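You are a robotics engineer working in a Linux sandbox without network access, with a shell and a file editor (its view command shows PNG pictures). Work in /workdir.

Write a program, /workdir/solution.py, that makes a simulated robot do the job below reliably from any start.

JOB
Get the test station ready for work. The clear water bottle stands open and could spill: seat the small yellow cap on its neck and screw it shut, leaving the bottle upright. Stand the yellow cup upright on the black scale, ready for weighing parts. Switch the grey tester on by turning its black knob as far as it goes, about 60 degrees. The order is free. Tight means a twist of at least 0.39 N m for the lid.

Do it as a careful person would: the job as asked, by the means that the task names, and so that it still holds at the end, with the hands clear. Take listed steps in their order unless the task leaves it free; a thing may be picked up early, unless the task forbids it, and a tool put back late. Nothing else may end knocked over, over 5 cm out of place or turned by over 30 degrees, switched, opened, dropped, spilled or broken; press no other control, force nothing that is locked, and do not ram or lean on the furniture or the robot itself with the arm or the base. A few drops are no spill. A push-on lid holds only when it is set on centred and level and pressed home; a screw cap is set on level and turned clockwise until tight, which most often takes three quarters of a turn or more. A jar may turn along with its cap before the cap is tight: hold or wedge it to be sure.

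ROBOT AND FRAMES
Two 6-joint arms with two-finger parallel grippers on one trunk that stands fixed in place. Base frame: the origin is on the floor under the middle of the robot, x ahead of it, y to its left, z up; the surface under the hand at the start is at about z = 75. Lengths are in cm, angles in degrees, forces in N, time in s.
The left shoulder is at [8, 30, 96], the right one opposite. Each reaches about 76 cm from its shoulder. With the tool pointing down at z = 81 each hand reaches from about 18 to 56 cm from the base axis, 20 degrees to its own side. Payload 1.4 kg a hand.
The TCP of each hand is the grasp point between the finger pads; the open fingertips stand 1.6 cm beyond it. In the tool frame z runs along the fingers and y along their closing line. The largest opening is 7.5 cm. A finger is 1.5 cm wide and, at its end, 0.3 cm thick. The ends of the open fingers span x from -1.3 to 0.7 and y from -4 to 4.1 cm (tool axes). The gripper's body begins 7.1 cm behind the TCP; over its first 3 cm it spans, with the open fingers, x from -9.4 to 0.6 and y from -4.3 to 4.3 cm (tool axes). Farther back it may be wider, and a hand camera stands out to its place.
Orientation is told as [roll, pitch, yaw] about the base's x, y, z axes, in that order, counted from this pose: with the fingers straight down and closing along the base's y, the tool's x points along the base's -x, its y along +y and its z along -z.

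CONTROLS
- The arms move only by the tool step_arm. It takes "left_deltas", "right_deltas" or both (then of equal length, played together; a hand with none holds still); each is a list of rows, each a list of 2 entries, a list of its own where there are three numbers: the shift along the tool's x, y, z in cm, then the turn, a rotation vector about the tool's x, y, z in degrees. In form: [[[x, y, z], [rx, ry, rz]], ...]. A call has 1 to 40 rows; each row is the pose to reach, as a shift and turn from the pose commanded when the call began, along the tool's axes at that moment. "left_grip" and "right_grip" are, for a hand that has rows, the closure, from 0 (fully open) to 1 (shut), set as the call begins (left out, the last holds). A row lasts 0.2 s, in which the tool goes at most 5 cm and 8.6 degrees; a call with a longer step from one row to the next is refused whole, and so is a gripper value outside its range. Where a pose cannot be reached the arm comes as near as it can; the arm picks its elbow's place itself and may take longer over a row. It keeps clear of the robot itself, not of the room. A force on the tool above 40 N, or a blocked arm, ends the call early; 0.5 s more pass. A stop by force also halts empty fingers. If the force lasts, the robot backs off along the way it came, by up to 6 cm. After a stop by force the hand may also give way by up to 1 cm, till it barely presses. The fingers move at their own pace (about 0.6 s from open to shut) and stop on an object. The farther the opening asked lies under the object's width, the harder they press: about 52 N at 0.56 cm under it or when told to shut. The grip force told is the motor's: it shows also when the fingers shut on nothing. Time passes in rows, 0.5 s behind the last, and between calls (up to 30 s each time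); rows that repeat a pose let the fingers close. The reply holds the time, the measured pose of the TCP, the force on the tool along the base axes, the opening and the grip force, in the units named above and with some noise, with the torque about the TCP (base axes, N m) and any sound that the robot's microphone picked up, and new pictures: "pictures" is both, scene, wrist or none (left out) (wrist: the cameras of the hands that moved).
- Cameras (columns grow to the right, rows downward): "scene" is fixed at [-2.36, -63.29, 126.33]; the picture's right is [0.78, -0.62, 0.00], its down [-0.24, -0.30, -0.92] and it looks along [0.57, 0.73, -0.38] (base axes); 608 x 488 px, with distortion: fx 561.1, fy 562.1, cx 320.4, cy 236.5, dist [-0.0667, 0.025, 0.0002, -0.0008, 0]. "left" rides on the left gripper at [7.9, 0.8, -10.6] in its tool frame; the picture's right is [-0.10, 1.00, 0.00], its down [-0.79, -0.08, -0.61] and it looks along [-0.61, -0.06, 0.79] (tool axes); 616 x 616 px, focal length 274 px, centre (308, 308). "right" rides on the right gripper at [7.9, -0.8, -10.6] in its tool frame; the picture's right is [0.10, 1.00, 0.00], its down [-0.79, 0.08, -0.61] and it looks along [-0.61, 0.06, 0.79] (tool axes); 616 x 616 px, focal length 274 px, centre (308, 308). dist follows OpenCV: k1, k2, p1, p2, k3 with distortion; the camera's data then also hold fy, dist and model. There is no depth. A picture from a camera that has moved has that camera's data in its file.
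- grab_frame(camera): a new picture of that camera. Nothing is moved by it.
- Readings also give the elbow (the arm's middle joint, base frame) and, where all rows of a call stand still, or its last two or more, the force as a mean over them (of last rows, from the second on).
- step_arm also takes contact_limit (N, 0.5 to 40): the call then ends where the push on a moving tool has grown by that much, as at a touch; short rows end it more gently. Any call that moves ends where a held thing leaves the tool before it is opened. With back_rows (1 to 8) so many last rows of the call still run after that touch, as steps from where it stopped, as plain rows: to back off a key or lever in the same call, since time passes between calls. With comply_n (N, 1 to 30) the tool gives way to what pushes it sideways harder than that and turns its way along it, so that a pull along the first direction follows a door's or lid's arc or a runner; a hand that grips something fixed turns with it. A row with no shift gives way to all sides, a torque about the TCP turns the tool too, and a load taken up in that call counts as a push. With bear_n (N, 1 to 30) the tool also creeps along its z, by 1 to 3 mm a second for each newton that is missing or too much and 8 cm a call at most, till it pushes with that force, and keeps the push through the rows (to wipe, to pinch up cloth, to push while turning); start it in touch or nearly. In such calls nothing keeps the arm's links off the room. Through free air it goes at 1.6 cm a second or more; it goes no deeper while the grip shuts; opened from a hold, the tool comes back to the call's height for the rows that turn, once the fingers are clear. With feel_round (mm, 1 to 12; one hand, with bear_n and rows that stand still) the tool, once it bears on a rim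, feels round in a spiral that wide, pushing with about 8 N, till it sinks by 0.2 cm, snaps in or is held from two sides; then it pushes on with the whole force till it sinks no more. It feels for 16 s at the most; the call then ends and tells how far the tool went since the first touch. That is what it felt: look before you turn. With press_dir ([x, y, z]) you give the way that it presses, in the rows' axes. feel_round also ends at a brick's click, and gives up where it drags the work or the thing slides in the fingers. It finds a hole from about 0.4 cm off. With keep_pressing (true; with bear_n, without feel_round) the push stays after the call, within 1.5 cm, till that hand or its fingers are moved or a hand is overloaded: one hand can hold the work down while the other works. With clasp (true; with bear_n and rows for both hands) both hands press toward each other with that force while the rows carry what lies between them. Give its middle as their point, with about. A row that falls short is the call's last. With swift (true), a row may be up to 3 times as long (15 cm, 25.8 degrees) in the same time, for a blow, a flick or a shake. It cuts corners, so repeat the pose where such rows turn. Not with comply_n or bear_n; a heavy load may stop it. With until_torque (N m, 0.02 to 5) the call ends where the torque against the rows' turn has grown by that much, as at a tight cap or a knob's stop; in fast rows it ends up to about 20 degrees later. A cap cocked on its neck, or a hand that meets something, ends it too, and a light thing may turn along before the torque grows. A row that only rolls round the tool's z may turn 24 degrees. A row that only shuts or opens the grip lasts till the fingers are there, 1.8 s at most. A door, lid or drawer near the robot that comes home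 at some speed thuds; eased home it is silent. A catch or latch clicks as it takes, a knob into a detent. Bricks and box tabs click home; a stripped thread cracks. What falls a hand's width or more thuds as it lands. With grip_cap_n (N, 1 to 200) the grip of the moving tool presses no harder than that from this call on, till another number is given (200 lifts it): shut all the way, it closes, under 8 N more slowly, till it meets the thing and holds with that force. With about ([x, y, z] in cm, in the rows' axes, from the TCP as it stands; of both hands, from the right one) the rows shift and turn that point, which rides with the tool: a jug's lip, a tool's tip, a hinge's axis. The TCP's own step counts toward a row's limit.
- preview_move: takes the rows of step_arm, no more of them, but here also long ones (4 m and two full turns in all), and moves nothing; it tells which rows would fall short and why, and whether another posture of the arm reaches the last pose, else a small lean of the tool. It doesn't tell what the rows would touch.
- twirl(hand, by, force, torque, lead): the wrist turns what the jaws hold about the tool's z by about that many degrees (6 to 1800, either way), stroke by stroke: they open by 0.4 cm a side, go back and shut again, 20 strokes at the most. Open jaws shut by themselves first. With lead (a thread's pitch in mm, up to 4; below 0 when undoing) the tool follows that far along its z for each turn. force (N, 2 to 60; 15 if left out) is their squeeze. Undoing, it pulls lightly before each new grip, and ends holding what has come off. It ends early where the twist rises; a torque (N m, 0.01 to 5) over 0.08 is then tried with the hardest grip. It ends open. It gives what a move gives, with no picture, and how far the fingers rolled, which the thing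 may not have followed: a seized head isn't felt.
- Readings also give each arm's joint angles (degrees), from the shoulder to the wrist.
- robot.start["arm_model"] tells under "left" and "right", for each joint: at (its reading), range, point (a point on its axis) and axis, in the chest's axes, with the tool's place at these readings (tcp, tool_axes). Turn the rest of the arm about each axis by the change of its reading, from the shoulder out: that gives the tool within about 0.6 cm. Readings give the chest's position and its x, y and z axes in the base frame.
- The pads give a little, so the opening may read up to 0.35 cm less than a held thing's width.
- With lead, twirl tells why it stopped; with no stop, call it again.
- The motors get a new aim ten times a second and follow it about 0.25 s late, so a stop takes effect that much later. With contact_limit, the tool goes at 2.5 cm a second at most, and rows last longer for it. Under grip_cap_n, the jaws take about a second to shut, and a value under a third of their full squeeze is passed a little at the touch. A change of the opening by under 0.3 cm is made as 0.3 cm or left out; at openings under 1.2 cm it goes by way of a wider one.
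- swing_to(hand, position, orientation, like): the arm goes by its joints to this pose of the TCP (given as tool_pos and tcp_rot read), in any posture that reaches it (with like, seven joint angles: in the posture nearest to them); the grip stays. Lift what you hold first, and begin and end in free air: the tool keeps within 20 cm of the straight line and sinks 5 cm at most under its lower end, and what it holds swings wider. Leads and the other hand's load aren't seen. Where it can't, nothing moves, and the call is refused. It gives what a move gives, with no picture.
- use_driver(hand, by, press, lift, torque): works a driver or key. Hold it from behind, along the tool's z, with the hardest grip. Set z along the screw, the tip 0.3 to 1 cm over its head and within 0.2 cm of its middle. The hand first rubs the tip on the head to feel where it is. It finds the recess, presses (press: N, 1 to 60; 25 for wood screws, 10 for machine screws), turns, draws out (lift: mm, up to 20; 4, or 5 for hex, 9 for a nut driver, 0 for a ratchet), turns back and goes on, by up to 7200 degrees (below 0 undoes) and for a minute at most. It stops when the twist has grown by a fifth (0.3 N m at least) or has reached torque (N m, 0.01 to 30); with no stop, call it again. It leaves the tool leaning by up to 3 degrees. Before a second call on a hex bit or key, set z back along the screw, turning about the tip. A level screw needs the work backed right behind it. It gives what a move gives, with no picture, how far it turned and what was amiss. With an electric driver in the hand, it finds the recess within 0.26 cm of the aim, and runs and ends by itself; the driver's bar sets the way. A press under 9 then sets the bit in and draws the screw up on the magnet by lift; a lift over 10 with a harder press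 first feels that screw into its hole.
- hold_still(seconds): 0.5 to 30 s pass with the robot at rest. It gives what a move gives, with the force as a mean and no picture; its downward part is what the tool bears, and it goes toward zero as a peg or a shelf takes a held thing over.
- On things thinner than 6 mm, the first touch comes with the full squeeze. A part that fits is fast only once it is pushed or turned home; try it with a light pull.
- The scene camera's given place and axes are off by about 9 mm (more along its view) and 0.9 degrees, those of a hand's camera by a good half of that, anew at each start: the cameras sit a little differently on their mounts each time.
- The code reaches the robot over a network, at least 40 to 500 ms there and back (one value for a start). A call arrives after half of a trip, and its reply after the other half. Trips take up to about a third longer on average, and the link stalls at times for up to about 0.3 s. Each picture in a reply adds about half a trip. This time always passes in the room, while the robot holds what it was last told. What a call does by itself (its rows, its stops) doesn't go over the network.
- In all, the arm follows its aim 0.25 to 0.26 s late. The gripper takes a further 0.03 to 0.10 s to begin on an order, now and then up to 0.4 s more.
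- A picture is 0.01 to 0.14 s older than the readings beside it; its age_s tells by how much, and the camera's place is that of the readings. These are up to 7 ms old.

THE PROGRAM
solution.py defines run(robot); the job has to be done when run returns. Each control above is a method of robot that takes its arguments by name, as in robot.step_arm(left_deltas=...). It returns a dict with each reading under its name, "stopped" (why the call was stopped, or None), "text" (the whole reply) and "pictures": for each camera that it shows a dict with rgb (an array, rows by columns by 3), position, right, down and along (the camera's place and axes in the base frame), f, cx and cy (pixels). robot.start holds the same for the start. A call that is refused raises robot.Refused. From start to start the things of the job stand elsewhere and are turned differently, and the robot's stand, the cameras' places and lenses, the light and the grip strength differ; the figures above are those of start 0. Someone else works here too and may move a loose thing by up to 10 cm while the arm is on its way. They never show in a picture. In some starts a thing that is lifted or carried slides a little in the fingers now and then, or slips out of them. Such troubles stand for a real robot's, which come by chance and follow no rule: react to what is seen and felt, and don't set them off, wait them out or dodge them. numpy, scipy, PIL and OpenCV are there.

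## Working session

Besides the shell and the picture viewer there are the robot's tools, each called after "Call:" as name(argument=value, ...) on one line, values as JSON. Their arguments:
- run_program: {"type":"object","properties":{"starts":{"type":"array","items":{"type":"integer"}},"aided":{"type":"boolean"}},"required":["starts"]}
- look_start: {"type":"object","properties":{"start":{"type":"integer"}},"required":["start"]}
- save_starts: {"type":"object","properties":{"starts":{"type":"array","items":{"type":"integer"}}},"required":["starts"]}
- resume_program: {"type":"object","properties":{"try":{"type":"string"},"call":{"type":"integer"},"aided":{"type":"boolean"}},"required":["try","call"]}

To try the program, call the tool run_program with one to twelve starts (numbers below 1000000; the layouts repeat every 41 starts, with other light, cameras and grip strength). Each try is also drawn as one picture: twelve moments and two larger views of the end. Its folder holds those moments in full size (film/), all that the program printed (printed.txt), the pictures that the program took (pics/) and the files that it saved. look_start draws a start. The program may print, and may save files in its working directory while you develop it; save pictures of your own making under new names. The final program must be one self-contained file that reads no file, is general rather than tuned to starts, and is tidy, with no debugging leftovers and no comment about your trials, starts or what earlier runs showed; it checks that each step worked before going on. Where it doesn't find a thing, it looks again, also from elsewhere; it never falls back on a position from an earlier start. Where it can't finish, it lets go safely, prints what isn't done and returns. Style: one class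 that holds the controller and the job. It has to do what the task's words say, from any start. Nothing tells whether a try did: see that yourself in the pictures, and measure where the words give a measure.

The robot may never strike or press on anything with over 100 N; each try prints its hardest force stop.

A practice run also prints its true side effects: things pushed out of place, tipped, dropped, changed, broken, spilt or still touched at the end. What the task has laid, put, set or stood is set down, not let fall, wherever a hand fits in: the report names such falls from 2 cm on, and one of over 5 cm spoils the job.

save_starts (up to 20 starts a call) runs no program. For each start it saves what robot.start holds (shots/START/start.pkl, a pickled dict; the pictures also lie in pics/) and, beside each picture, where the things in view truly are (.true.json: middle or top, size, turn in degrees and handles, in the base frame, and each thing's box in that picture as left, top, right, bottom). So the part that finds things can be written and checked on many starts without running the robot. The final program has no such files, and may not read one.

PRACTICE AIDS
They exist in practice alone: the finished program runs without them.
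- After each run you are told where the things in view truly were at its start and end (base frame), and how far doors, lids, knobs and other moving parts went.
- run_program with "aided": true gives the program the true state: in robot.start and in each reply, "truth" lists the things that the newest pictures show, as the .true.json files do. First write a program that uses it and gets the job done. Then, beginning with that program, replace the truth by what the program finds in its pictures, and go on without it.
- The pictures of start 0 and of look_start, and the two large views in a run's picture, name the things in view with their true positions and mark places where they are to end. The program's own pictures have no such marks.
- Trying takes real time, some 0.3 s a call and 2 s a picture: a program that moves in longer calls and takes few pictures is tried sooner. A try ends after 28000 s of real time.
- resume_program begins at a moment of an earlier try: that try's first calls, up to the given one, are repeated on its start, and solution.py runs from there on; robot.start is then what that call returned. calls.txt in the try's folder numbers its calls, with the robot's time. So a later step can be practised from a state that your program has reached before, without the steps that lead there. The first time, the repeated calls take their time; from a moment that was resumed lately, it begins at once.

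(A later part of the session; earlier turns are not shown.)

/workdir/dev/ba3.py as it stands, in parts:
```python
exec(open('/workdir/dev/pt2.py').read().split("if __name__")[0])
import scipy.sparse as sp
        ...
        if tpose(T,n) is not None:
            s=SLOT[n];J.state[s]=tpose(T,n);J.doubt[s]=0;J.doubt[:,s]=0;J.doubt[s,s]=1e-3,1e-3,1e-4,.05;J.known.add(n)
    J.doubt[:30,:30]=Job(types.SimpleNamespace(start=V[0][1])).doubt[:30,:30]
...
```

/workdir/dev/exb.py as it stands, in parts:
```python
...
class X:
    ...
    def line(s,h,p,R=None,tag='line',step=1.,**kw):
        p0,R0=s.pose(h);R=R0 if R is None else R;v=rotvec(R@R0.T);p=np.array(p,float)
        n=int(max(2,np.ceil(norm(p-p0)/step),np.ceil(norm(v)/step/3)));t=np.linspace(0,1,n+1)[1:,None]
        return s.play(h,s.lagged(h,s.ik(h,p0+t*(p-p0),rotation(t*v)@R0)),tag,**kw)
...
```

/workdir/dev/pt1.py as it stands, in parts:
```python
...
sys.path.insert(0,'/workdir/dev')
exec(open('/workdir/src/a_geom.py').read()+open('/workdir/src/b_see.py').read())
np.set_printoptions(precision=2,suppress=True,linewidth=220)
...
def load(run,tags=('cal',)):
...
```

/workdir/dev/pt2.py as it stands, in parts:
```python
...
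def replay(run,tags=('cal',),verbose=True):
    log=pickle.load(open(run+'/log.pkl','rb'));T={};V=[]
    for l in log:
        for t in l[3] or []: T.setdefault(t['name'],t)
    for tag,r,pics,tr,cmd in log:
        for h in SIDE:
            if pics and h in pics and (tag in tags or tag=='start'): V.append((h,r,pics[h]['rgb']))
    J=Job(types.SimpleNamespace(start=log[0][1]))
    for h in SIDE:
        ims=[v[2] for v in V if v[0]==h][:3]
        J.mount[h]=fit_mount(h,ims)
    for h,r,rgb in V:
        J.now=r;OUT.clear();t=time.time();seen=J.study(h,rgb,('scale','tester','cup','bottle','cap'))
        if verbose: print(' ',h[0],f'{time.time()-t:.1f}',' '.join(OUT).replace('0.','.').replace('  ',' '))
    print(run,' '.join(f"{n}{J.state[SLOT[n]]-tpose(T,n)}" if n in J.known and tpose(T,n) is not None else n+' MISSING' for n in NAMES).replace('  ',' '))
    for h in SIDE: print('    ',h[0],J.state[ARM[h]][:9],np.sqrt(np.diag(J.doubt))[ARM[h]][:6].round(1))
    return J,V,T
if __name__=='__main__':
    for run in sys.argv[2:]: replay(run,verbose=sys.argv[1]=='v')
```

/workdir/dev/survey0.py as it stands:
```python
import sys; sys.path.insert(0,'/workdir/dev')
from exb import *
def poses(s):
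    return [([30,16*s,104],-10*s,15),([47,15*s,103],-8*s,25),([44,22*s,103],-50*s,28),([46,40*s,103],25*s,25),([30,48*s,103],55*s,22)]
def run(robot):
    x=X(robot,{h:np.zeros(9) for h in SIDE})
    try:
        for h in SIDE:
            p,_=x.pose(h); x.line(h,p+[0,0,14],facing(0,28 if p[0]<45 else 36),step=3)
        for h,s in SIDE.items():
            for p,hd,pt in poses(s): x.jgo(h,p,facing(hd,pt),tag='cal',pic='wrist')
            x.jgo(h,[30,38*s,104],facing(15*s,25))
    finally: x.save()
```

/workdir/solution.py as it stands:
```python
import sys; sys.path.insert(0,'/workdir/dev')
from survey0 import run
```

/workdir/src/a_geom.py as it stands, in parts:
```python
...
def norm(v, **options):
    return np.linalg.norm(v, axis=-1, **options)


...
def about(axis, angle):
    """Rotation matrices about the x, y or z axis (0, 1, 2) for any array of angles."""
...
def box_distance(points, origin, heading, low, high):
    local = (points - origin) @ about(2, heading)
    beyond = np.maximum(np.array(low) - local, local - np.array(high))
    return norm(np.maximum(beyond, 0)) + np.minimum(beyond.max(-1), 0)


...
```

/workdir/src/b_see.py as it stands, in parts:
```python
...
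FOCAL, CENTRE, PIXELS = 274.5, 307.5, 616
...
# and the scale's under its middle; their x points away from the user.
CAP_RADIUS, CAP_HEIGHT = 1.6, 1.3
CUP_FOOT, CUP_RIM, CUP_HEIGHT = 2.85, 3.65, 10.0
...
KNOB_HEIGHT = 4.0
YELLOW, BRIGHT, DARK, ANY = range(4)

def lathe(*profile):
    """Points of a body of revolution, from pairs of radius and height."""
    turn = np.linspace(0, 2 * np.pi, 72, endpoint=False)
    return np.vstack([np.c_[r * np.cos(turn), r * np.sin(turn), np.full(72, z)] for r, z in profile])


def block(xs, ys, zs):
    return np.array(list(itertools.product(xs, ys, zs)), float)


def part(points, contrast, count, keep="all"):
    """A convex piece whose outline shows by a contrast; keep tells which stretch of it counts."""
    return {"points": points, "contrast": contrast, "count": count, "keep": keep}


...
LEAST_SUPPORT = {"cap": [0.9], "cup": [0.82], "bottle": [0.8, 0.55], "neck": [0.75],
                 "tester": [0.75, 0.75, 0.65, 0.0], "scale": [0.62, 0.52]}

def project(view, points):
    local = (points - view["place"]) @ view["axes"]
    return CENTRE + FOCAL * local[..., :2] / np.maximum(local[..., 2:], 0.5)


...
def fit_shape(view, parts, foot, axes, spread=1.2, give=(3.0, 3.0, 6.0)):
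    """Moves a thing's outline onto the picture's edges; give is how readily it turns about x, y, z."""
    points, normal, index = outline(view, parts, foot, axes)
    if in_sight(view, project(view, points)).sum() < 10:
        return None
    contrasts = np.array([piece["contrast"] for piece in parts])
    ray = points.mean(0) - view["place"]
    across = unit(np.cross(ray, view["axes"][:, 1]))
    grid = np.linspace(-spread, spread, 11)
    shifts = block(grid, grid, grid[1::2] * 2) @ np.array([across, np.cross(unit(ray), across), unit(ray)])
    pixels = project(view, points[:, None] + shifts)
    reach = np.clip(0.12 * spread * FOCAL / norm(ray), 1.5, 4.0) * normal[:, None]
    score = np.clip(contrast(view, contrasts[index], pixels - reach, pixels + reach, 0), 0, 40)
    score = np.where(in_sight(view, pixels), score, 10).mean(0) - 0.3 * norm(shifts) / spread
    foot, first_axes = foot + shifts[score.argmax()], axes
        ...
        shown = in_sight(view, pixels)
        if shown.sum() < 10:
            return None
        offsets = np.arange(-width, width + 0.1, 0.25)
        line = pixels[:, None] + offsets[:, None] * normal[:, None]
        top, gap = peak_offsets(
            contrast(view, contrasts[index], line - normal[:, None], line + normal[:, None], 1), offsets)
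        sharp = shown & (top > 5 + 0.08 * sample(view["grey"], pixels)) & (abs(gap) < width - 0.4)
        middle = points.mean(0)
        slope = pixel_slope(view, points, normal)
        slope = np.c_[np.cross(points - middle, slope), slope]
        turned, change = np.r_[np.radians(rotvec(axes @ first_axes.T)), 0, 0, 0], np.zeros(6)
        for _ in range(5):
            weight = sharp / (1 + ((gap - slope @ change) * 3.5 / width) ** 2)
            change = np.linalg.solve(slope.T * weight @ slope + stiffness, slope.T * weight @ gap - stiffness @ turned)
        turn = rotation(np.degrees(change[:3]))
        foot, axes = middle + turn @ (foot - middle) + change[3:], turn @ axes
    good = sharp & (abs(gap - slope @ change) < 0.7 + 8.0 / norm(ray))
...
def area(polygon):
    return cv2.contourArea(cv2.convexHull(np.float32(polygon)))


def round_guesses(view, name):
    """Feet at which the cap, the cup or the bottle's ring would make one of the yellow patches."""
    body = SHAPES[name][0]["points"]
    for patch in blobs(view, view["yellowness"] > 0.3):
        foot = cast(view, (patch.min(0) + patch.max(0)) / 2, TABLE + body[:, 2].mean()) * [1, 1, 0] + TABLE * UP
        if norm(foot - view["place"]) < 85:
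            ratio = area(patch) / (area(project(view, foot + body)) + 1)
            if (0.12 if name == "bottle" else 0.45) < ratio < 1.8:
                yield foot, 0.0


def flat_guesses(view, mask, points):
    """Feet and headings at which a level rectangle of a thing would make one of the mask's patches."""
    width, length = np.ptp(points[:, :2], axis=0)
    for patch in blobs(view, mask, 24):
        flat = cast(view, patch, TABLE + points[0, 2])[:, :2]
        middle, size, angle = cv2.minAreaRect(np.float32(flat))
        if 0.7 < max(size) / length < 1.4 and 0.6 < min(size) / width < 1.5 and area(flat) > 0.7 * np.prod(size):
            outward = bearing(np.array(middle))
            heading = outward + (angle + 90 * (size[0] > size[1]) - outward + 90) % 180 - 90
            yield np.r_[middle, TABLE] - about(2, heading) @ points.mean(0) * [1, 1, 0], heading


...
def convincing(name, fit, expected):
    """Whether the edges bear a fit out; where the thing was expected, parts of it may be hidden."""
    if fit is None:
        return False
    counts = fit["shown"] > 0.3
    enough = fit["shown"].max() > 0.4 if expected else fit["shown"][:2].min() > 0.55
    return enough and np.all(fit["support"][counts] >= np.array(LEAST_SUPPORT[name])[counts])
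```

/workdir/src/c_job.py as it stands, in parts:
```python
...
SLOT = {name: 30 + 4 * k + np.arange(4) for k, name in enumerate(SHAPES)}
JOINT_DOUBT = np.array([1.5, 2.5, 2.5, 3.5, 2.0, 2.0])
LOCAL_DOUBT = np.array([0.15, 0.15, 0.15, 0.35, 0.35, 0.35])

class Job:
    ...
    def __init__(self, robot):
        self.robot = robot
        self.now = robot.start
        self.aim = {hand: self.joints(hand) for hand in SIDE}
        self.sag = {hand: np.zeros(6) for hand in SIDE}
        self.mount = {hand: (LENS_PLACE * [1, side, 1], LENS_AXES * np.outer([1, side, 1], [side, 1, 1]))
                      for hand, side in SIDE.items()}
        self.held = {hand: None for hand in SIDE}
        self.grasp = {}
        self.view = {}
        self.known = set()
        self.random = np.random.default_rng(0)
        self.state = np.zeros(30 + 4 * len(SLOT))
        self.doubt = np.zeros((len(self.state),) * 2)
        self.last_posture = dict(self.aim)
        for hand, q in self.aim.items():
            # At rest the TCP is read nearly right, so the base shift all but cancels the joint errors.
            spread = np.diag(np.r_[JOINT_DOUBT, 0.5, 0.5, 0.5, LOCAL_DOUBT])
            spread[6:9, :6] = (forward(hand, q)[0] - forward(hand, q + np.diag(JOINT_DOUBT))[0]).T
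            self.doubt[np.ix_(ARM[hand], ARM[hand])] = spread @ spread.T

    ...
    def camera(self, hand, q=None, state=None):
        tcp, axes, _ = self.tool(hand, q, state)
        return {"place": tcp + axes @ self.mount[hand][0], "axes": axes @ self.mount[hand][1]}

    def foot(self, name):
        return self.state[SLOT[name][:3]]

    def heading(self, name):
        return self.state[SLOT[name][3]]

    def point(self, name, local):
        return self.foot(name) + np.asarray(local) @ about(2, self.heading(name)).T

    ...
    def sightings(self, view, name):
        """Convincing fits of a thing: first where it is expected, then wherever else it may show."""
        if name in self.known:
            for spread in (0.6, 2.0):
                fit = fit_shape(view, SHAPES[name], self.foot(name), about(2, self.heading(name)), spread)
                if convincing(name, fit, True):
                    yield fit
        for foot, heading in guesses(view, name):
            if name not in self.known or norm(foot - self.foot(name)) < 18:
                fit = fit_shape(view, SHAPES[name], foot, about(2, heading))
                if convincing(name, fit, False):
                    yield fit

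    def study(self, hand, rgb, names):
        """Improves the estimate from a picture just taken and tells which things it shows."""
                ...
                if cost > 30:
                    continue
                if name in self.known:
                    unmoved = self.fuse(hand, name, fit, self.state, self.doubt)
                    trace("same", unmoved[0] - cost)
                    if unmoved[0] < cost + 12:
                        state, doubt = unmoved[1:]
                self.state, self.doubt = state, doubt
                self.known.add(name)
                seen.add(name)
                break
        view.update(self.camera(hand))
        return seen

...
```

```bash
cd /workdir; python3 - <<'E'
s=open('src/b_see.py').read()
a=s.index('CAP_RADIUS, CAP_HEIGHT'); b=s.index('YELLOW, BRIGHT')
s=s[:a]+'''CAP_RADIUS, CAP_HEIGHT = 1.55, 1.35
CUP_FOOT, CUP_RIM, CUP_HEIGHT = 2.88, 3.69, 10.1
BOTTLE_RADIUS, BOTTLE_HEIGHT = 3.25, 21.3
RING_RADIUS, RING_FOOT, RING_TOP = 1.53, 19.95, 20.3
SCALE_HEIGHT, PAN_MIDDLE = 1.8, np.array([1.9, 0.0, 1.8])
KNOB_HEIGHT = 4.0
'''+s[b:]
a=s.index('def part('); b=s.index('def project(')
s=s[:a]+'''def part(points, contrast, count, least, keep="all", halo=0.0):
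    """A convex piece whose outline shows by a contrast at the least share of so many points.

    keep tells which stretch of the outline counts, halo by how many pixels blur widens it.
    """
    return {"points": points, "contrast": contrast, "count": count, "least": least, "keep": keep, "halo": halo}


RING = lathe((RING_RADIUS, RING_FOOT), (RING_RADIUS, RING_TOP))
SHAPES = {
    "tester": [part(block((-6.7, -2.29), (-1.88, 3.72), (0.89,)), YELLOW, 20, 0.75),
               part(block((-6.7, -2.29), (4.69, 10.32), (0.89,)), YELLOW, 20, 0.75),
               part(block((0.12,), (-3.4, 11.82), (0.97, 7.3)), BRIGHT, 32, 0.65, "front"),
               part(lathe((1.16, 0.0))[:, ::-1] + [-0.03, 0.0, KNOB_HEIGHT], DARK, 12, 0.0, "front")],
    "scale": [part(block((-9.8, -7.4), (-3.0, 3.0), (1.9,)), BRIGHT, 24, 0.8, halo=0.35),
              part(np.vstack([lathe((2.0, 1.72)) + corner for corner in block((-8.92, 8.92), (-6.45, 6.45), (0.0,))]),
                   ANY, 40, 0.6, halo=0.35)],
    "cup": [part(lathe((2.63, 0.0), (CUP_FOOT, 0.25), (CUP_RIM, CUP_HEIGHT)), YELLOW, 60, 0.82, halo=0.25)],
    "bottle": [part(RING, YELLOW, 48, 0.8, "near", halo=1.0),
               part(lathe((BOTTLE_RADIUS, 6.3), (BOTTLE_RADIUS, 11.3)), ANY, 64, 0.55, "sides", halo=0.2)],
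    "neck": [part(RING, YELLOW, 64, 0.75, "near", halo=0.5)],
    "cap": [part(lathe((CAP_RADIUS, 0.0), (CAP_RADIUS, 1.23), (1.45, CAP_HEIGHT)), YELLOW, 40, 0.9)],
}


'''+s[b:]
s=s.replace('''    contrasts = np.array([piece["contrast"] for piece in parts])
''','''    contrasts, halos = (np.array([piece[key] for piece in parts]) for key in ("contrast", "halo"))
''')
s=s.replace('''        middle = points.mean(0)
        slope = pixel_slope''','''        gap, middle = gap - halos[index], points.mean(0)
        slope = pixel_slope''')
s=s.replace('''    counts = fit["shown"] > 0.3
    enough = fit["shown"].max() > 0.4 if expected else fit["shown"][:2].min() > 0.55
    return enough and np.all(fit["support"][counts] >= np.array(LEAST_SUPPORT[name])[counts])
''','''    enough = fit["shown"].max() > 0.4 if expected else fit["shown"][:2].min() > 0.55
    least = np.array([piece["least"] for piece in SHAPES[name]]) - 0.1 * expected
    return enough and np.all((fit["support"] >= least) | (fit["shown"] < 0.3))
''')
s=s.replace('''        if 0.7 < max(size) / length < 1.4 and 0.6 < min(size) / width < 1.5 and area(flat) > 0.7 * np.prod(size):
''','''        sized = 0.7 < max(size) / length < 1.4 and 0.6 < min(size) / width < 1.5
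        if sized and area(flat) > 0.7 * np.prod(size) and norm(middle - view["place"][:2]) < 70:
''')
s=s.replace('if norm(foot - view["place"]) < 85:','if norm(foot - view["place"]) < 75:')
open('src/b_see.py','w').write(s)
s=open('src/c_job.py').read()
s=s.replace('[1.5, 2.5, 2.5, 3.5, 2.0, 2.0]','[0.7, 0.8, 1.0, 3.2, 1.8, 2.6]').replace('[0.15, 0.15, 0.15, 0.35, 0.35, 0.35]','[0.12, 0.12, 0.12, 0.3, 0.3, 0.3]').replace('0.5, 0.5, 0.5, LOCAL','0.4, 0.4, 0.4, LOCAL')
s=s.replace('''        self.known = set()
''','''        self.known = {}
''')
s=s.replace('''            if name not in self.known or norm(foot - self.foot(name)) < 18:
                fit = fit_shape(view, SHAPES[name], foot, about(2, heading))
                if convincing(name, fit, False):
                    yield fit
''','''            nearer = norm(foot - view["place"]) < self.known.get(name, np.inf)
            if (nearer or norm(foot - self.foot(name)) < 15) and (name == "tester" or not self.on_tester(foot)):
                fit = fit_shape(view, SHAPES[name], foot, about(2, heading))
                if convincing(name, fit, False):
                    yield fit
''')
s=s.replace('''                self.known.add(name)
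''','''                self.known[name] = min(self.known.get(name, np.inf), norm(self.foot(name) - view["place"]))
''')
s+='''
    def on_tester(self, foot):
        return "tester" in self.known and box_distance(
            foot * [1, 1, 0], self.foot("tester"), self.heading("tester"), (-7.5, -3.4, -200), (13, 11.8, 200)) < 0
'''
open('src/c_job.py','w').write(s)
s=open('dev/ba3.py').read().replace('J.known.add(n)','J.known[n]=0')
open('dev/ba3.py','w').write(s)
s=open('dev/pt2.py').read()
s=s.replace("""    log=pickle.load(open(run+'/log.pkl','rb'));T={};V=[]
    for l in log:
        for t in l[3] or []: T.setdefault(t['name'],t)
""","""    log=sum((pickle.load(open(r+'/log.pkl','rb')) for r in run.split('+')),[]);T={};V=[]
    for l in log:
        for t in l[3] or []: T.setdefault(t['name'],t)
""")
open('dev/pt2.py','w').write(s)
E
export OMP_NUM_THREADS=1; python3 dev/pt2.py v runs/018_start111 runs/007_start2+runs/008_start2;  python3 dev/ba3.py runs/018_* runs/007_start2+runs/008_start2 runs/007_start19 | grep -v '^     ' | head -12 | cut -c1-1500
```

```text
  l 0.2 tester[1. 1. 1. .8]c4 cap[1.]c18
  r 0.3 scale[1. 1.]c4 cup[1.]c1
  l 0.6 scale[1. .9]c5 +1 tester[1. 1. 1. 1.]c2 +0 cup[1.]c3 +0 bottle[1. .8]c7 cap[1.]c2 +1
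  l 0.4 scale[1. 1.]c3 +2 tester[1. 1. 1. .7]c3 +1
  l 0.4 scale[1. .9]c3 +0 tester[1. 1. 1. .7]c6 +0 cup[1.]c2 +1
  l 0.2 tester[1. 1. 1. .6]c4 +1
  l 0.2 
  r 0.3 scale[1. .9]c3 +3 tester[.9 1. 1. . ]c3 +1 cup[1.]c2 +0 cap[1.]c1 +1
  r 0.2 scale[1. 1.]c3 +1 tester[1. 1. 1. .7]c2 +0 cup[1.]c1 +0
  r 0.4 scale[1. 1.]c3 +0 tester[1. . .8 .8]c4 +0 cup[1.]c4 +0 bottle[.9 .8]c6 +3 cap[1.]c3 +5
  r 0.1 
  r 0.1 
runs/018_start111 cap[-0.09 0.04 -0.01 -2.44] cup[-0.06 -0.05 0.06 -0.88] bottle[-0.03 -0.14 -0.02 1.71] tester[-0.01 0.04 -0.05 0.05] scale[-0.01 -0.02 -0.  0.08]
     l [-0.37 -0.09 -0.33 -2.22  1.03 -2.04 -1.1   0.06  0.22] [0.4 0.4 0.6 0.6 0.2 0.3]
     r [ 0.43 -0.01 -0.08  2.95 -1.17 -1.15  1.19  0.19  0.  ] [0.5 0.4 0.7 0.6 0.2 0.4]
  l 0.2 cap[1.]c3
  r 0.1 
  l 0.3 scale[1. .8]c4 bottle[1. .9]c3 cap[1.]c2 +1
  l 0.2 scale[1. .9]c3 +1 tester[1. 1. 1. .8]c3 cup[1.]c3 bottle[1. 1.]c6 +3
  l 0.3 scale[1. 1.]c4 +0 tester[1. 1. .9 .7]c2 +0 bottle[1. .8]c14 +5 cap[1.]c3 +3
  l 0.2 tester[1. 1. 1. .7]c2 +2
  l 0.3 scale[1. 1.]c5 +3 tester[1. 1. 1. .8]c4 +0 cup[1.]c2 +0 bottle[1. .9]c4 +2
  l 0.2 scale[1. .9]c3 +1 tester[1. 1. 1. .8]c3 +0 bottle[1. .9]c4 +2 cap[1.]c2 +2
  l 0.2 scale[1. .8]c6 +0 tester[.8 1. .8 .3]c5 +0 bottle[1. .9]c4 +0
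  r 0.3 scale[1. .9]c5 +1 tester[1. 1. . .]c3 +0 bottle[1. .9]c4 +2 cap[1.]c61 cap[1.]c62 cap[1.]c61
  r 0.3 scale[1. 1.]c3 +1 tester[1. 1. .9 .8]c2 +-0 bottle[1. .8]c3 +0
  r 0.2 scale[1. 1.]c3 +0 tester[1. 1. 1. .6]c2 +0
  r 0.3 scale[1. .6]c3 +1 tester[1. 1. . .]c1 +-0 bottle[. .7]c9 +1 cap[1.]c4 +2
  r 0.3 scale[1. .9]c5 +2 tester[1. 1. 1. .]c2 +1 cup[1.]c2 +0 bottle[1. .9]c4 +1 cap[1.]c1 +3
  r 0.3 tester[1. 1. .9 .7]c3 +3 cap[1.]c2 +0
  r 0.3 tester[1. 1. .9 .7]c5 +2
  r 0.3 scale[1. .8]c3 +2 tester[1. 1. . .]c1 +0 bottle[. 1.]c4 +0
  r 0.3 scale[1. 1.]c3 +0 tester[1. 1. .9 .7]c1 +0 bottle[1. .5]c2 +-0
  r 0.3 scale[1. .9]c6 +0 tester[1. 1. . .]c2 +0 cap[1.]c1 +0
  r 0.2 tester[1. 1. .9 .8]c5 +2
  r 0.3 scale[1. .9]c9 +7 cap[1.]c2 +1
  l 0.3 bottle[1. .9]c4 +1 cap[1.]c0 +2
  r 0.2 
  l 0.4 scale[1. .9]c5 +1 bottle[.8 .9]c5 +1 cap[1.]c1 +2
  l 0.2 scale[1. .9]c4 +1 bottle[1. 1.]c7 +1
  l 0.3 scale[.9 .7]c10 +12 bottle[.8 .6]c4 +4 cap[1.]c3 +5
  l 0.2 tester[.9 .8 1. .8]c12 +2 cap[1.]c9 +0
  r 0.3 scale[1. 1.]c2 +0 cup[1.]c3 +0 bottle[. .9]c3 +0
  r 0.2 cup[1.]c5 +-0 bottle[. .6]c3 +3 cap[1.]c2 +2
  r 0.3 tester[1. 1. 1. .5]c4 +3
  r 0.2 tester[1. 1. 1. .3]c5 +1
runs/007_start2+runs/008_start2 cap[ 0.26 0.13 -0.01 0.1 ] cup[ 0.02 -0.02 0.03 1.89] bottle[ 0.16 -0.02 0.03 -0.09] tester[ 0.24 -0.01 -0.04 -0.07] scale[ 0.14 -0.07 -0.  0.01]
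     l [-0.19  0.39 -0.34 -5.68  1.11 -3.09 -2.5   0.13  0.61] [0.4 0.3 0.4 0.3 0.2 0.2]
     r [ 0.12  0.31 -0.25 -3.96 -1.32  1.57 -1.75  0.09  0.42] [0.4 0.2 0.4 0.3 0.1 0.1]
runs/018_start101 cap[ 0.08 0.18 0.01 -0.58] cup[0.11 0.12 0.  0.08] bottle[ 0.12 0.09 -0.01 -0.63] tester[ 0.13 0.11 0.02 -0.03] scale[ 0.11 0.07 -0.03 0.05]
runs/018_start104 cap[-0.  0.12 0.03 -0.38] cup[-0.1  0.02 -0.  -0.78] bottle[-0.05 0.07 -0.  -0.05] tester[-0.05 0.04 -0.03 -0.05] scale[-0.08 0.04 -0.  0.05]
runs/018_start106 cap[ 0.2 -0.21 -0.01 0.5 ] cup MISSING bottle[-0.06 -0.1  0.02 -0.07] tester[ 0.03 -0.24 -0.02 -0.26] scale[-0.11 -0.13 0.01 -0.26]
runs/018_start108 cap[-0.09 0.02 0.11 0.07] cup[-0.05 0.05 -0.  2.68] bottle[-0.02 0.06 -0.08 0.98] tester[-0.05 0.06 0.01 0. ] scale[-0.1  0.06 -0.04 0.04]
runs/018_start111 cap[-0.09 0.04 -0.01 -2.44] cup[-0.06 -0.05 0.06 -0.88] bottle[-0.03 -0.14 -0.02 1.71] tester[-0.01 0.04 -0.05 0.05] scale[-0.01 -0.02 -0.  0.08]
runs/018_start115 cap[-0.13 0.08 -0.02 1.4 ] cup[-0.14 -0.03 -0.  2.32] bottle[-0.16 -0.04 0.01 -1.36] tester[-0.15 0.  0.  -0.01] scale[-0.13 -0.06 -0.  -0. ]
runs/018_start116 cap[-0.09 0.06 -0.05 0.75] cup[ 0.02 -0.09 0.02 -1.03] bottle[-0.06 -0.05 -0.  -0.51] tester[-0.06 0.09 -0.  0.33] scale[0.03 0.03 0.03 0.37]
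runs/018_start117 cap[0.38 0.26 0.01 0.18] cup[-0.14 0.1  0.  3.09] bottle[ 0.11 -0.02 -0.08 0.06] tester[ 0.  -0.11 0.05 -0.4 ] scale[-0.08 -0.07 0.01 -0.22]
runs/007_start2+runs/008_start2 cap[ 0.26 0.13 -0.01 0.1 ] cup[ 0.02 -0.02 0.03 1.89] bottle[ 0.16 -0.02 0.03 -0.09] tester[ 0.24 -0.01 -0.04 -0.07] scale[ 0.14 -0.07 -0.  0.01]
runs/007_start19 cap[ 0.14 0.06 0.02 -0.25] cup[ 0.07 0.03 -0.02 -1.76] bottle[ 0.09 0.01 -0.01 0.11] tester[ 0.12 -0.01 -0.  -0.15] scale[ 0.04 -0.04 0.  0.02]
capR 0.00±0.01; capTop 0.06±0.02; capBot 0.06±0.02; bias_cap0 0.16±0.07; ringR -0.01±0.01; ringTop 0.01±0.03; ringBot 0.02±0.02; labelR 0.02±0.01; bias_bottle0 -0.29±0.11; bias_bottle1 -0.02±0.10; cupR0 0.00±0.01; cupR1 0.00±0.01; cupTop 0.02±0.02; cupBot -0.02±0.02; bias_cup0 -0.06±0.08; lcdx0 0.03±0.02; lcdx1 0.03±0.02; lcdy0 -0.01±0.01; lcdy1 -0.02±0.01; lcdz 0.00±0.02; plx0 0.02±0.02; plx1 0.03±0.03; ply -0.00±0.01; plz -0.00±0.02; bias_scale0 -0.05±0.06; bias_scale1 -0.03±0.06; padx 0.02±0.02; pady 0.01±0.01; padz 0.01±0.02; panx 0.02±0.02; pany 0.00±0.01; panz 0.00±0.02; discx 0.02±0.02; bias_tester0 -0.10±0.04; bias_tester1 -0.11±0.04; bias_tester2 0.06±0.04; bias_tester3 0.13±0.05;
{np.str_('bottle0'): np.float64(0.32), np.str_('bottle1'): np.float64(0.38), np.str_('cap0'): np.float64(0.23), np.str_('cup0'): np.float64(0.2), np.str_('scale0'): np.float64(0.15), np.str_('scale1'): np.float64(0.38), np.str_('tester0'): np.float64(0.26), np.str_('tester1'): np.float64(0.28), np.str_('tester2'): np.float64(0.22), np.str_('tester3'): np.float64(0.34)}
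```

```bash
cd /workdir; cat > /tmp/t.py <<'E'
exec(open('/workdir/dev/pt2.py').read().split("if __name__")[0])
J,V,T=replay('runs/007_start2+runs/008_start2',verbose=False)
ims=[]
for k,(h,r,rgb) in enumerate(V):
    J.now=r;c=J.camera(h);d=norm(c['place']-J.point('tester',[-1,0,4]))
    if d>26: continue
    if 'tester' not in J.study(h,rgb,('tester','scale')): continue
    v=J.view[h];P=lambda p:project(v,J.point('tester',p));c=P([-1,0,4.]);w=2.6*FOCAL/d;S=440/(2*w)
    loc=(v['place']-J.foot('tester'))@about(2,J.heading('tester'));print(k,h,d,loc)
    M=np.array([[-S,0,220+S*c[0]],[0,-S,220+S*c[1]]]);im=cv2.warpAffine(np.uint8(255*(rgb[...,::-1]/255.)**.5),M,(440,440),flags=cv2.INTER_CUBIC)
    f=lambda p:tuple(np.int32(M@np.r_[P(p),1]))
    for X,col in ((-1.8,(0,0,255)),(-.9,(0,255,0))):
        R=about(0,-30);pts=[R@[X,y,z]+[0,0,4] for y,z in((-.275,-1.3),(.275,-1.3),(.275,1.3),(-.275,1.3))]
        for i in range(4): cv2.line(im,f(pts[i]),f(pts[i-1]),col,1)
    ims.append(im)
while len(ims)%3: ims.append(ims[0]*0)
cv2.imwrite('/tmp/m.png',np.vstack([np.hstack(ims[i:i+3]) for i in range(0,len(ims),3)]))
E
export OMP_NUM_THREADS=1; python3 /tmp/t.py | tail -n +4
```

```text
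30 right 18.696310427895636 [-18.07  -0.56  11.61]
```

View /tmp/m.png

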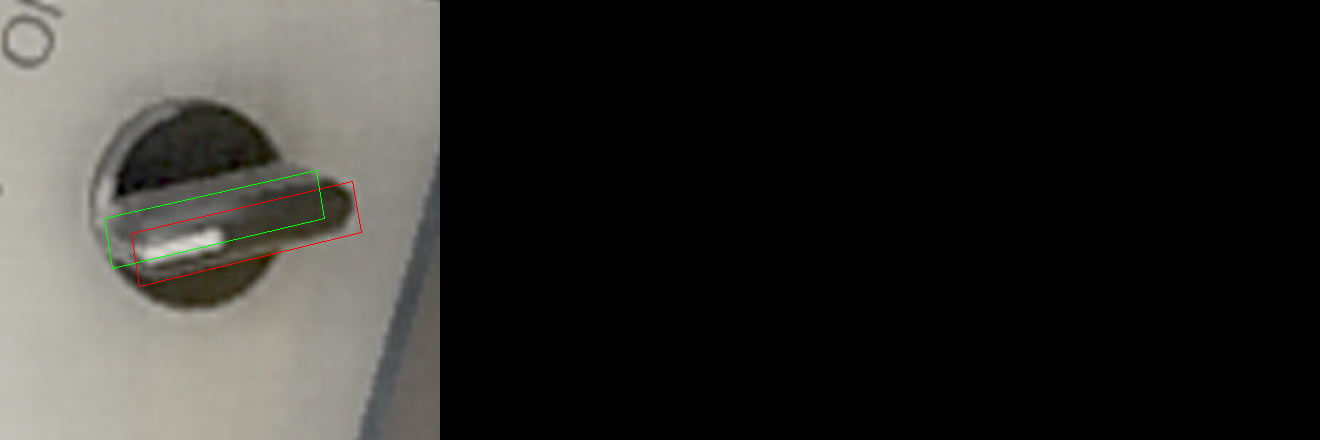

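```bash
cd /workdir; cat runs/017_start2/solution.py; cut -c1-200 runs/017_start2/log.txt | grep -v "plastic cup\|tester power" | head -60
```

```text
import sys; sys.path.insert(0,'/workdir/dev')
from exb import *
def run(robot):
    x=X(robot,CAL[2]); L='left'; R='right'; restore(x,'016_start2')
    try:
        c=np.array([50.9,8.41,96.9]);off=np.array([.24,0,1.23])
        x.grip(R,1,grip_cap_n=35)
        x.grip(L,1,grip_cap_n=60)
        arc(x,L,c,off,5,-35,42,0,0,pic='wrist')
        for a in range(-40,-64,-5): arc(x,L,c,off,a+5,a,42,0,0,pic='wrist'); say('R',x.now['right_torque'],x.now['right_finger_gap'])
        x.grip(L,.4); arc(x,L,c,off,-60,5,42,0,0,step=8); x.grip(L,1)
        for a in range(2,-40,-3): arc(x,L,c,off,a+3,a,42,0,0,pic='wrist'); say('R',x.now['right_torque'])
    finally: x.save()
84.2 grip r [49.91  9.15 85.97] lag [-0.01 -0.01  0.02] [0.03 0.04 0.1 ] F [2.3, 2.7, 0.2] T [0.06, 0.04, 0.12] gap 5.92 30.8 
85.7 grip l [50.3   8.52 98.05] lag [0.04 0.02 0.04] [ 0.24 -0.1   0.48] F [-1.9, 1.2, 0.6] T [-0.02, -0.02, 0.02] gap 3.0 51.4 
87.8 arc-35 l [50.48  8.58 98.03] lag [ 0.   -0.17  0.18] [-0.12 -0.19  1.26] F [-2.3, 0.7, -0.2] T [-0.07, 0.17, 0.13] gap 3.0 52.1 
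       water bottle [50.4, 9.1, 85.7] -29.0 1 
       lid [50.4, 9.0, 96.1] 7.0 1 
88.9 arc-40 l [50.48  8.6  98.  ] lag [-0.03 -0.19  0.15] [-0.06 -0.12  1.45] F [-4.0, 1.9, 0.0] T [-0.1, 0.11, 0.11] gap 3.0 52.2 
       water bottle [50.3, 9.1, 85.7] -29.0 1 
       lid [50.4, 9.0, 96.1] 2.0 1 
R [0.13, -0.07, -0.08] 5.92
90.0 arc-45 l [50.49  8.65 98.01] lag [-0.06 -0.18  0.15] [-0.12 -0.15  1.73] F [-2.9, 0.0, -0.7] T [-0.09, 0.06, 0.18] gap 3.0 52.3 
       water bottle [50.4, 9.1, 85.7] -29.0 1 
       lid [50.3, 9.0, 96.1] -3.0 1 
R [0.09, -0.16, -0.06] 5.92
91.1 arc-50 l [50.56  8.57 97.97] lag [-0.03 -0.29  0.11] [0.06 0.07 2.  ] F [-5.2, 0.3, -0.4] T [-0.05, -0.04, 0.28] gap 3.0 52.2 
       water bottle [50.4, 9.1, 85.7] -29.0 1 
       lid [50.4, 8.9, 96.0] -8.0 1 
R [0.01, -0.04, -0.15] 5.92
92.2 arc-55 l [50.6   8.56 97.95] lag [-0.04 -0.34  0.09] [0.08 0.27 2.  ] F [-6.6, 0.0, -0.1] T [-0.02, -0.03, 0.44] gap 3.0 52.0 
       water bottle [50.4, 9.0, 85.7] -30.0 1 
       lid [50.5, 8.9, 96.0] -13.0 1 
R [0.03, -0.03, -0.3] 5.92
93.2 arc-60 l [50.7   8.59 97.9 ] lag [ 0.02 -0.34  0.04] [-0.04  0.41  2.38] F [-8.7, -0.7, 0.1] T [0.0, 0.05, 0.52] gap 3.0 51.4 
       water bottle [50.5, 9.0, 85.7] -30.0 1 
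       lid [50.5, 8.9, 96.0] -17.0 1 
R [0.07, 0.03, -0.42] 5.92
94.3 grip l [50.66  8.7  97.9 ] lag [-0.02 -0.23  0.05] [ 0.69 -0.25  0.83] F [-5.4, 0.5, -2.3] T [0.04, -0.11, 0.09] gap 4.52 0.0 
96.7 arc5 l [50.46  8.3  97.92] lag [0.12 0.01 0.08] [-0.19 -0.19  0.02] F [2.2, -0.8, 0.5] T [-0.01, 0.06, -0.08] gap 4.52 0.1 
98.3 grip l [50.4   8.31 97.89] lag [0.06 0.03 0.08] [ 0.3  -0.    0.38] F [-1.2, 0.8, 0.2] T [-0.01, 0.01, -0.07] gap 3.04 52.1 
99.3 arc2 l [50.43  8.44 97.86] lag [ 0.27  0.   -0.21] [ 0.53 -0.2   2.74] F [5.1, -3.2, 3.4] T [0.17, 0.26, 0.48] gap 3.04 52.2 
       water bottle [50.5, 9.0, 85.7] -30.0 1 
       lid [50.5, 8.9, 96.0] -18.0 0 
R [0.01, -0.1, -0.45]
100.4 arc-1 l [50.49  8.53 97.89] lag [ 0.33  0.05 -0.19] [ 0.42 -0.16  3.24] F [4.6, -4.0, 2.0] T [0.17, 0.17, 0.59] gap 3.04 51.9 
       water bottle [50.5, 9.0, 85.7] -30.0 0 
       lid [50.5, 8.9, 96.0] -20.0 0 
R [-0.05, -0.11, -0.54]
101.5 arc-4 l [50.48  8.5  97.9 ] lag [ 0.32  0.   -0.19] [ 0.36 -0.4   3.8 ] F [5.4, -4.4, 0.8] T [0.11, 0.2, 0.71] gap 3.04 51.5 
       water bottle [50.5, 9.0, 85.7] -30.0 0 
       lid [50.5, 9.0, 96.0] -22.0 0 
R [-0.03, -0.21, -0.55]
102.6 arc-7 l [50.53  8.46 97.89] lag [ 0.37 -0.08 -0.15] [ 0.07 -0.34  4.08] F [1.9, -1.9, 0.0] T [0.15, 0.21, 0.69] gap 3.04 51.5 
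       water bottle [50.6, 9.0, 85.7] -31.0 0 
       lid [50.6, 8.9, 96.0] -25.0 0 
R [-0.07, -0.18, -0.6]
103.7 arc-10 l [50.65  8.51 97.87] lag [ 0.49 -0.07 -0.12] [-0.25 -0.45  4.05] F [2.7, -3.3, 0.7] T [0.14, 0.14, 0.74] gap 3.04 52.4 
       water bottle [50.6, 8.9, 85.7] -31.0 0 
       lid [50.7, 8.9, 96.0] -28.0 0 
R [-0.06, -0.1, -0.65]
104.7 arc-13 l [50.67  8.52 97.87] lag [ 0.49 -0.09 -0.07] [-0.37 -0.45  4.45] F [3.8, -3.9, 1.4] T [0.13, 0.09, 0.75] gap 3.04 52.2 
       water bottle [50.7, 8.9, 85.7] -31.0 0 
       lid [50.7, 8.9, 96.0] -31.0 0 
R [-0.07, -0.11, -0.64]
105.8 arc-16 l [50.72  8.55 97.86] lag [ 0.51 -0.07 -0.09] [-0.53 -0.35  5.58] F [-0.3, -3.9, -0.3] T [0.23, 0.1, 1.15] gap 3.04 51.5 
       water bottle [50.7, 8.9, 85.7] -31.0 0 
       lid [50.7, 8.9, 96.0] -32.0 0 
R [-0.11, -0.1, -0.87]
106.9 arc-19 l [50.81  8.55 97.87] lag [ 0.56 -0.09 -0.09] [-0.94 -0.26  7.22] F [-2.6, -1.9, 0.5] T [0.23, 0.22, 1.23] gap 3.04 51.9 
       water bottle [50.8, 8.9, 85.7] -32.0 1 
       lid [50.8, 8.9, 96.0] -34.0 1 
R [-0.26, -0.16, -1.1]
```

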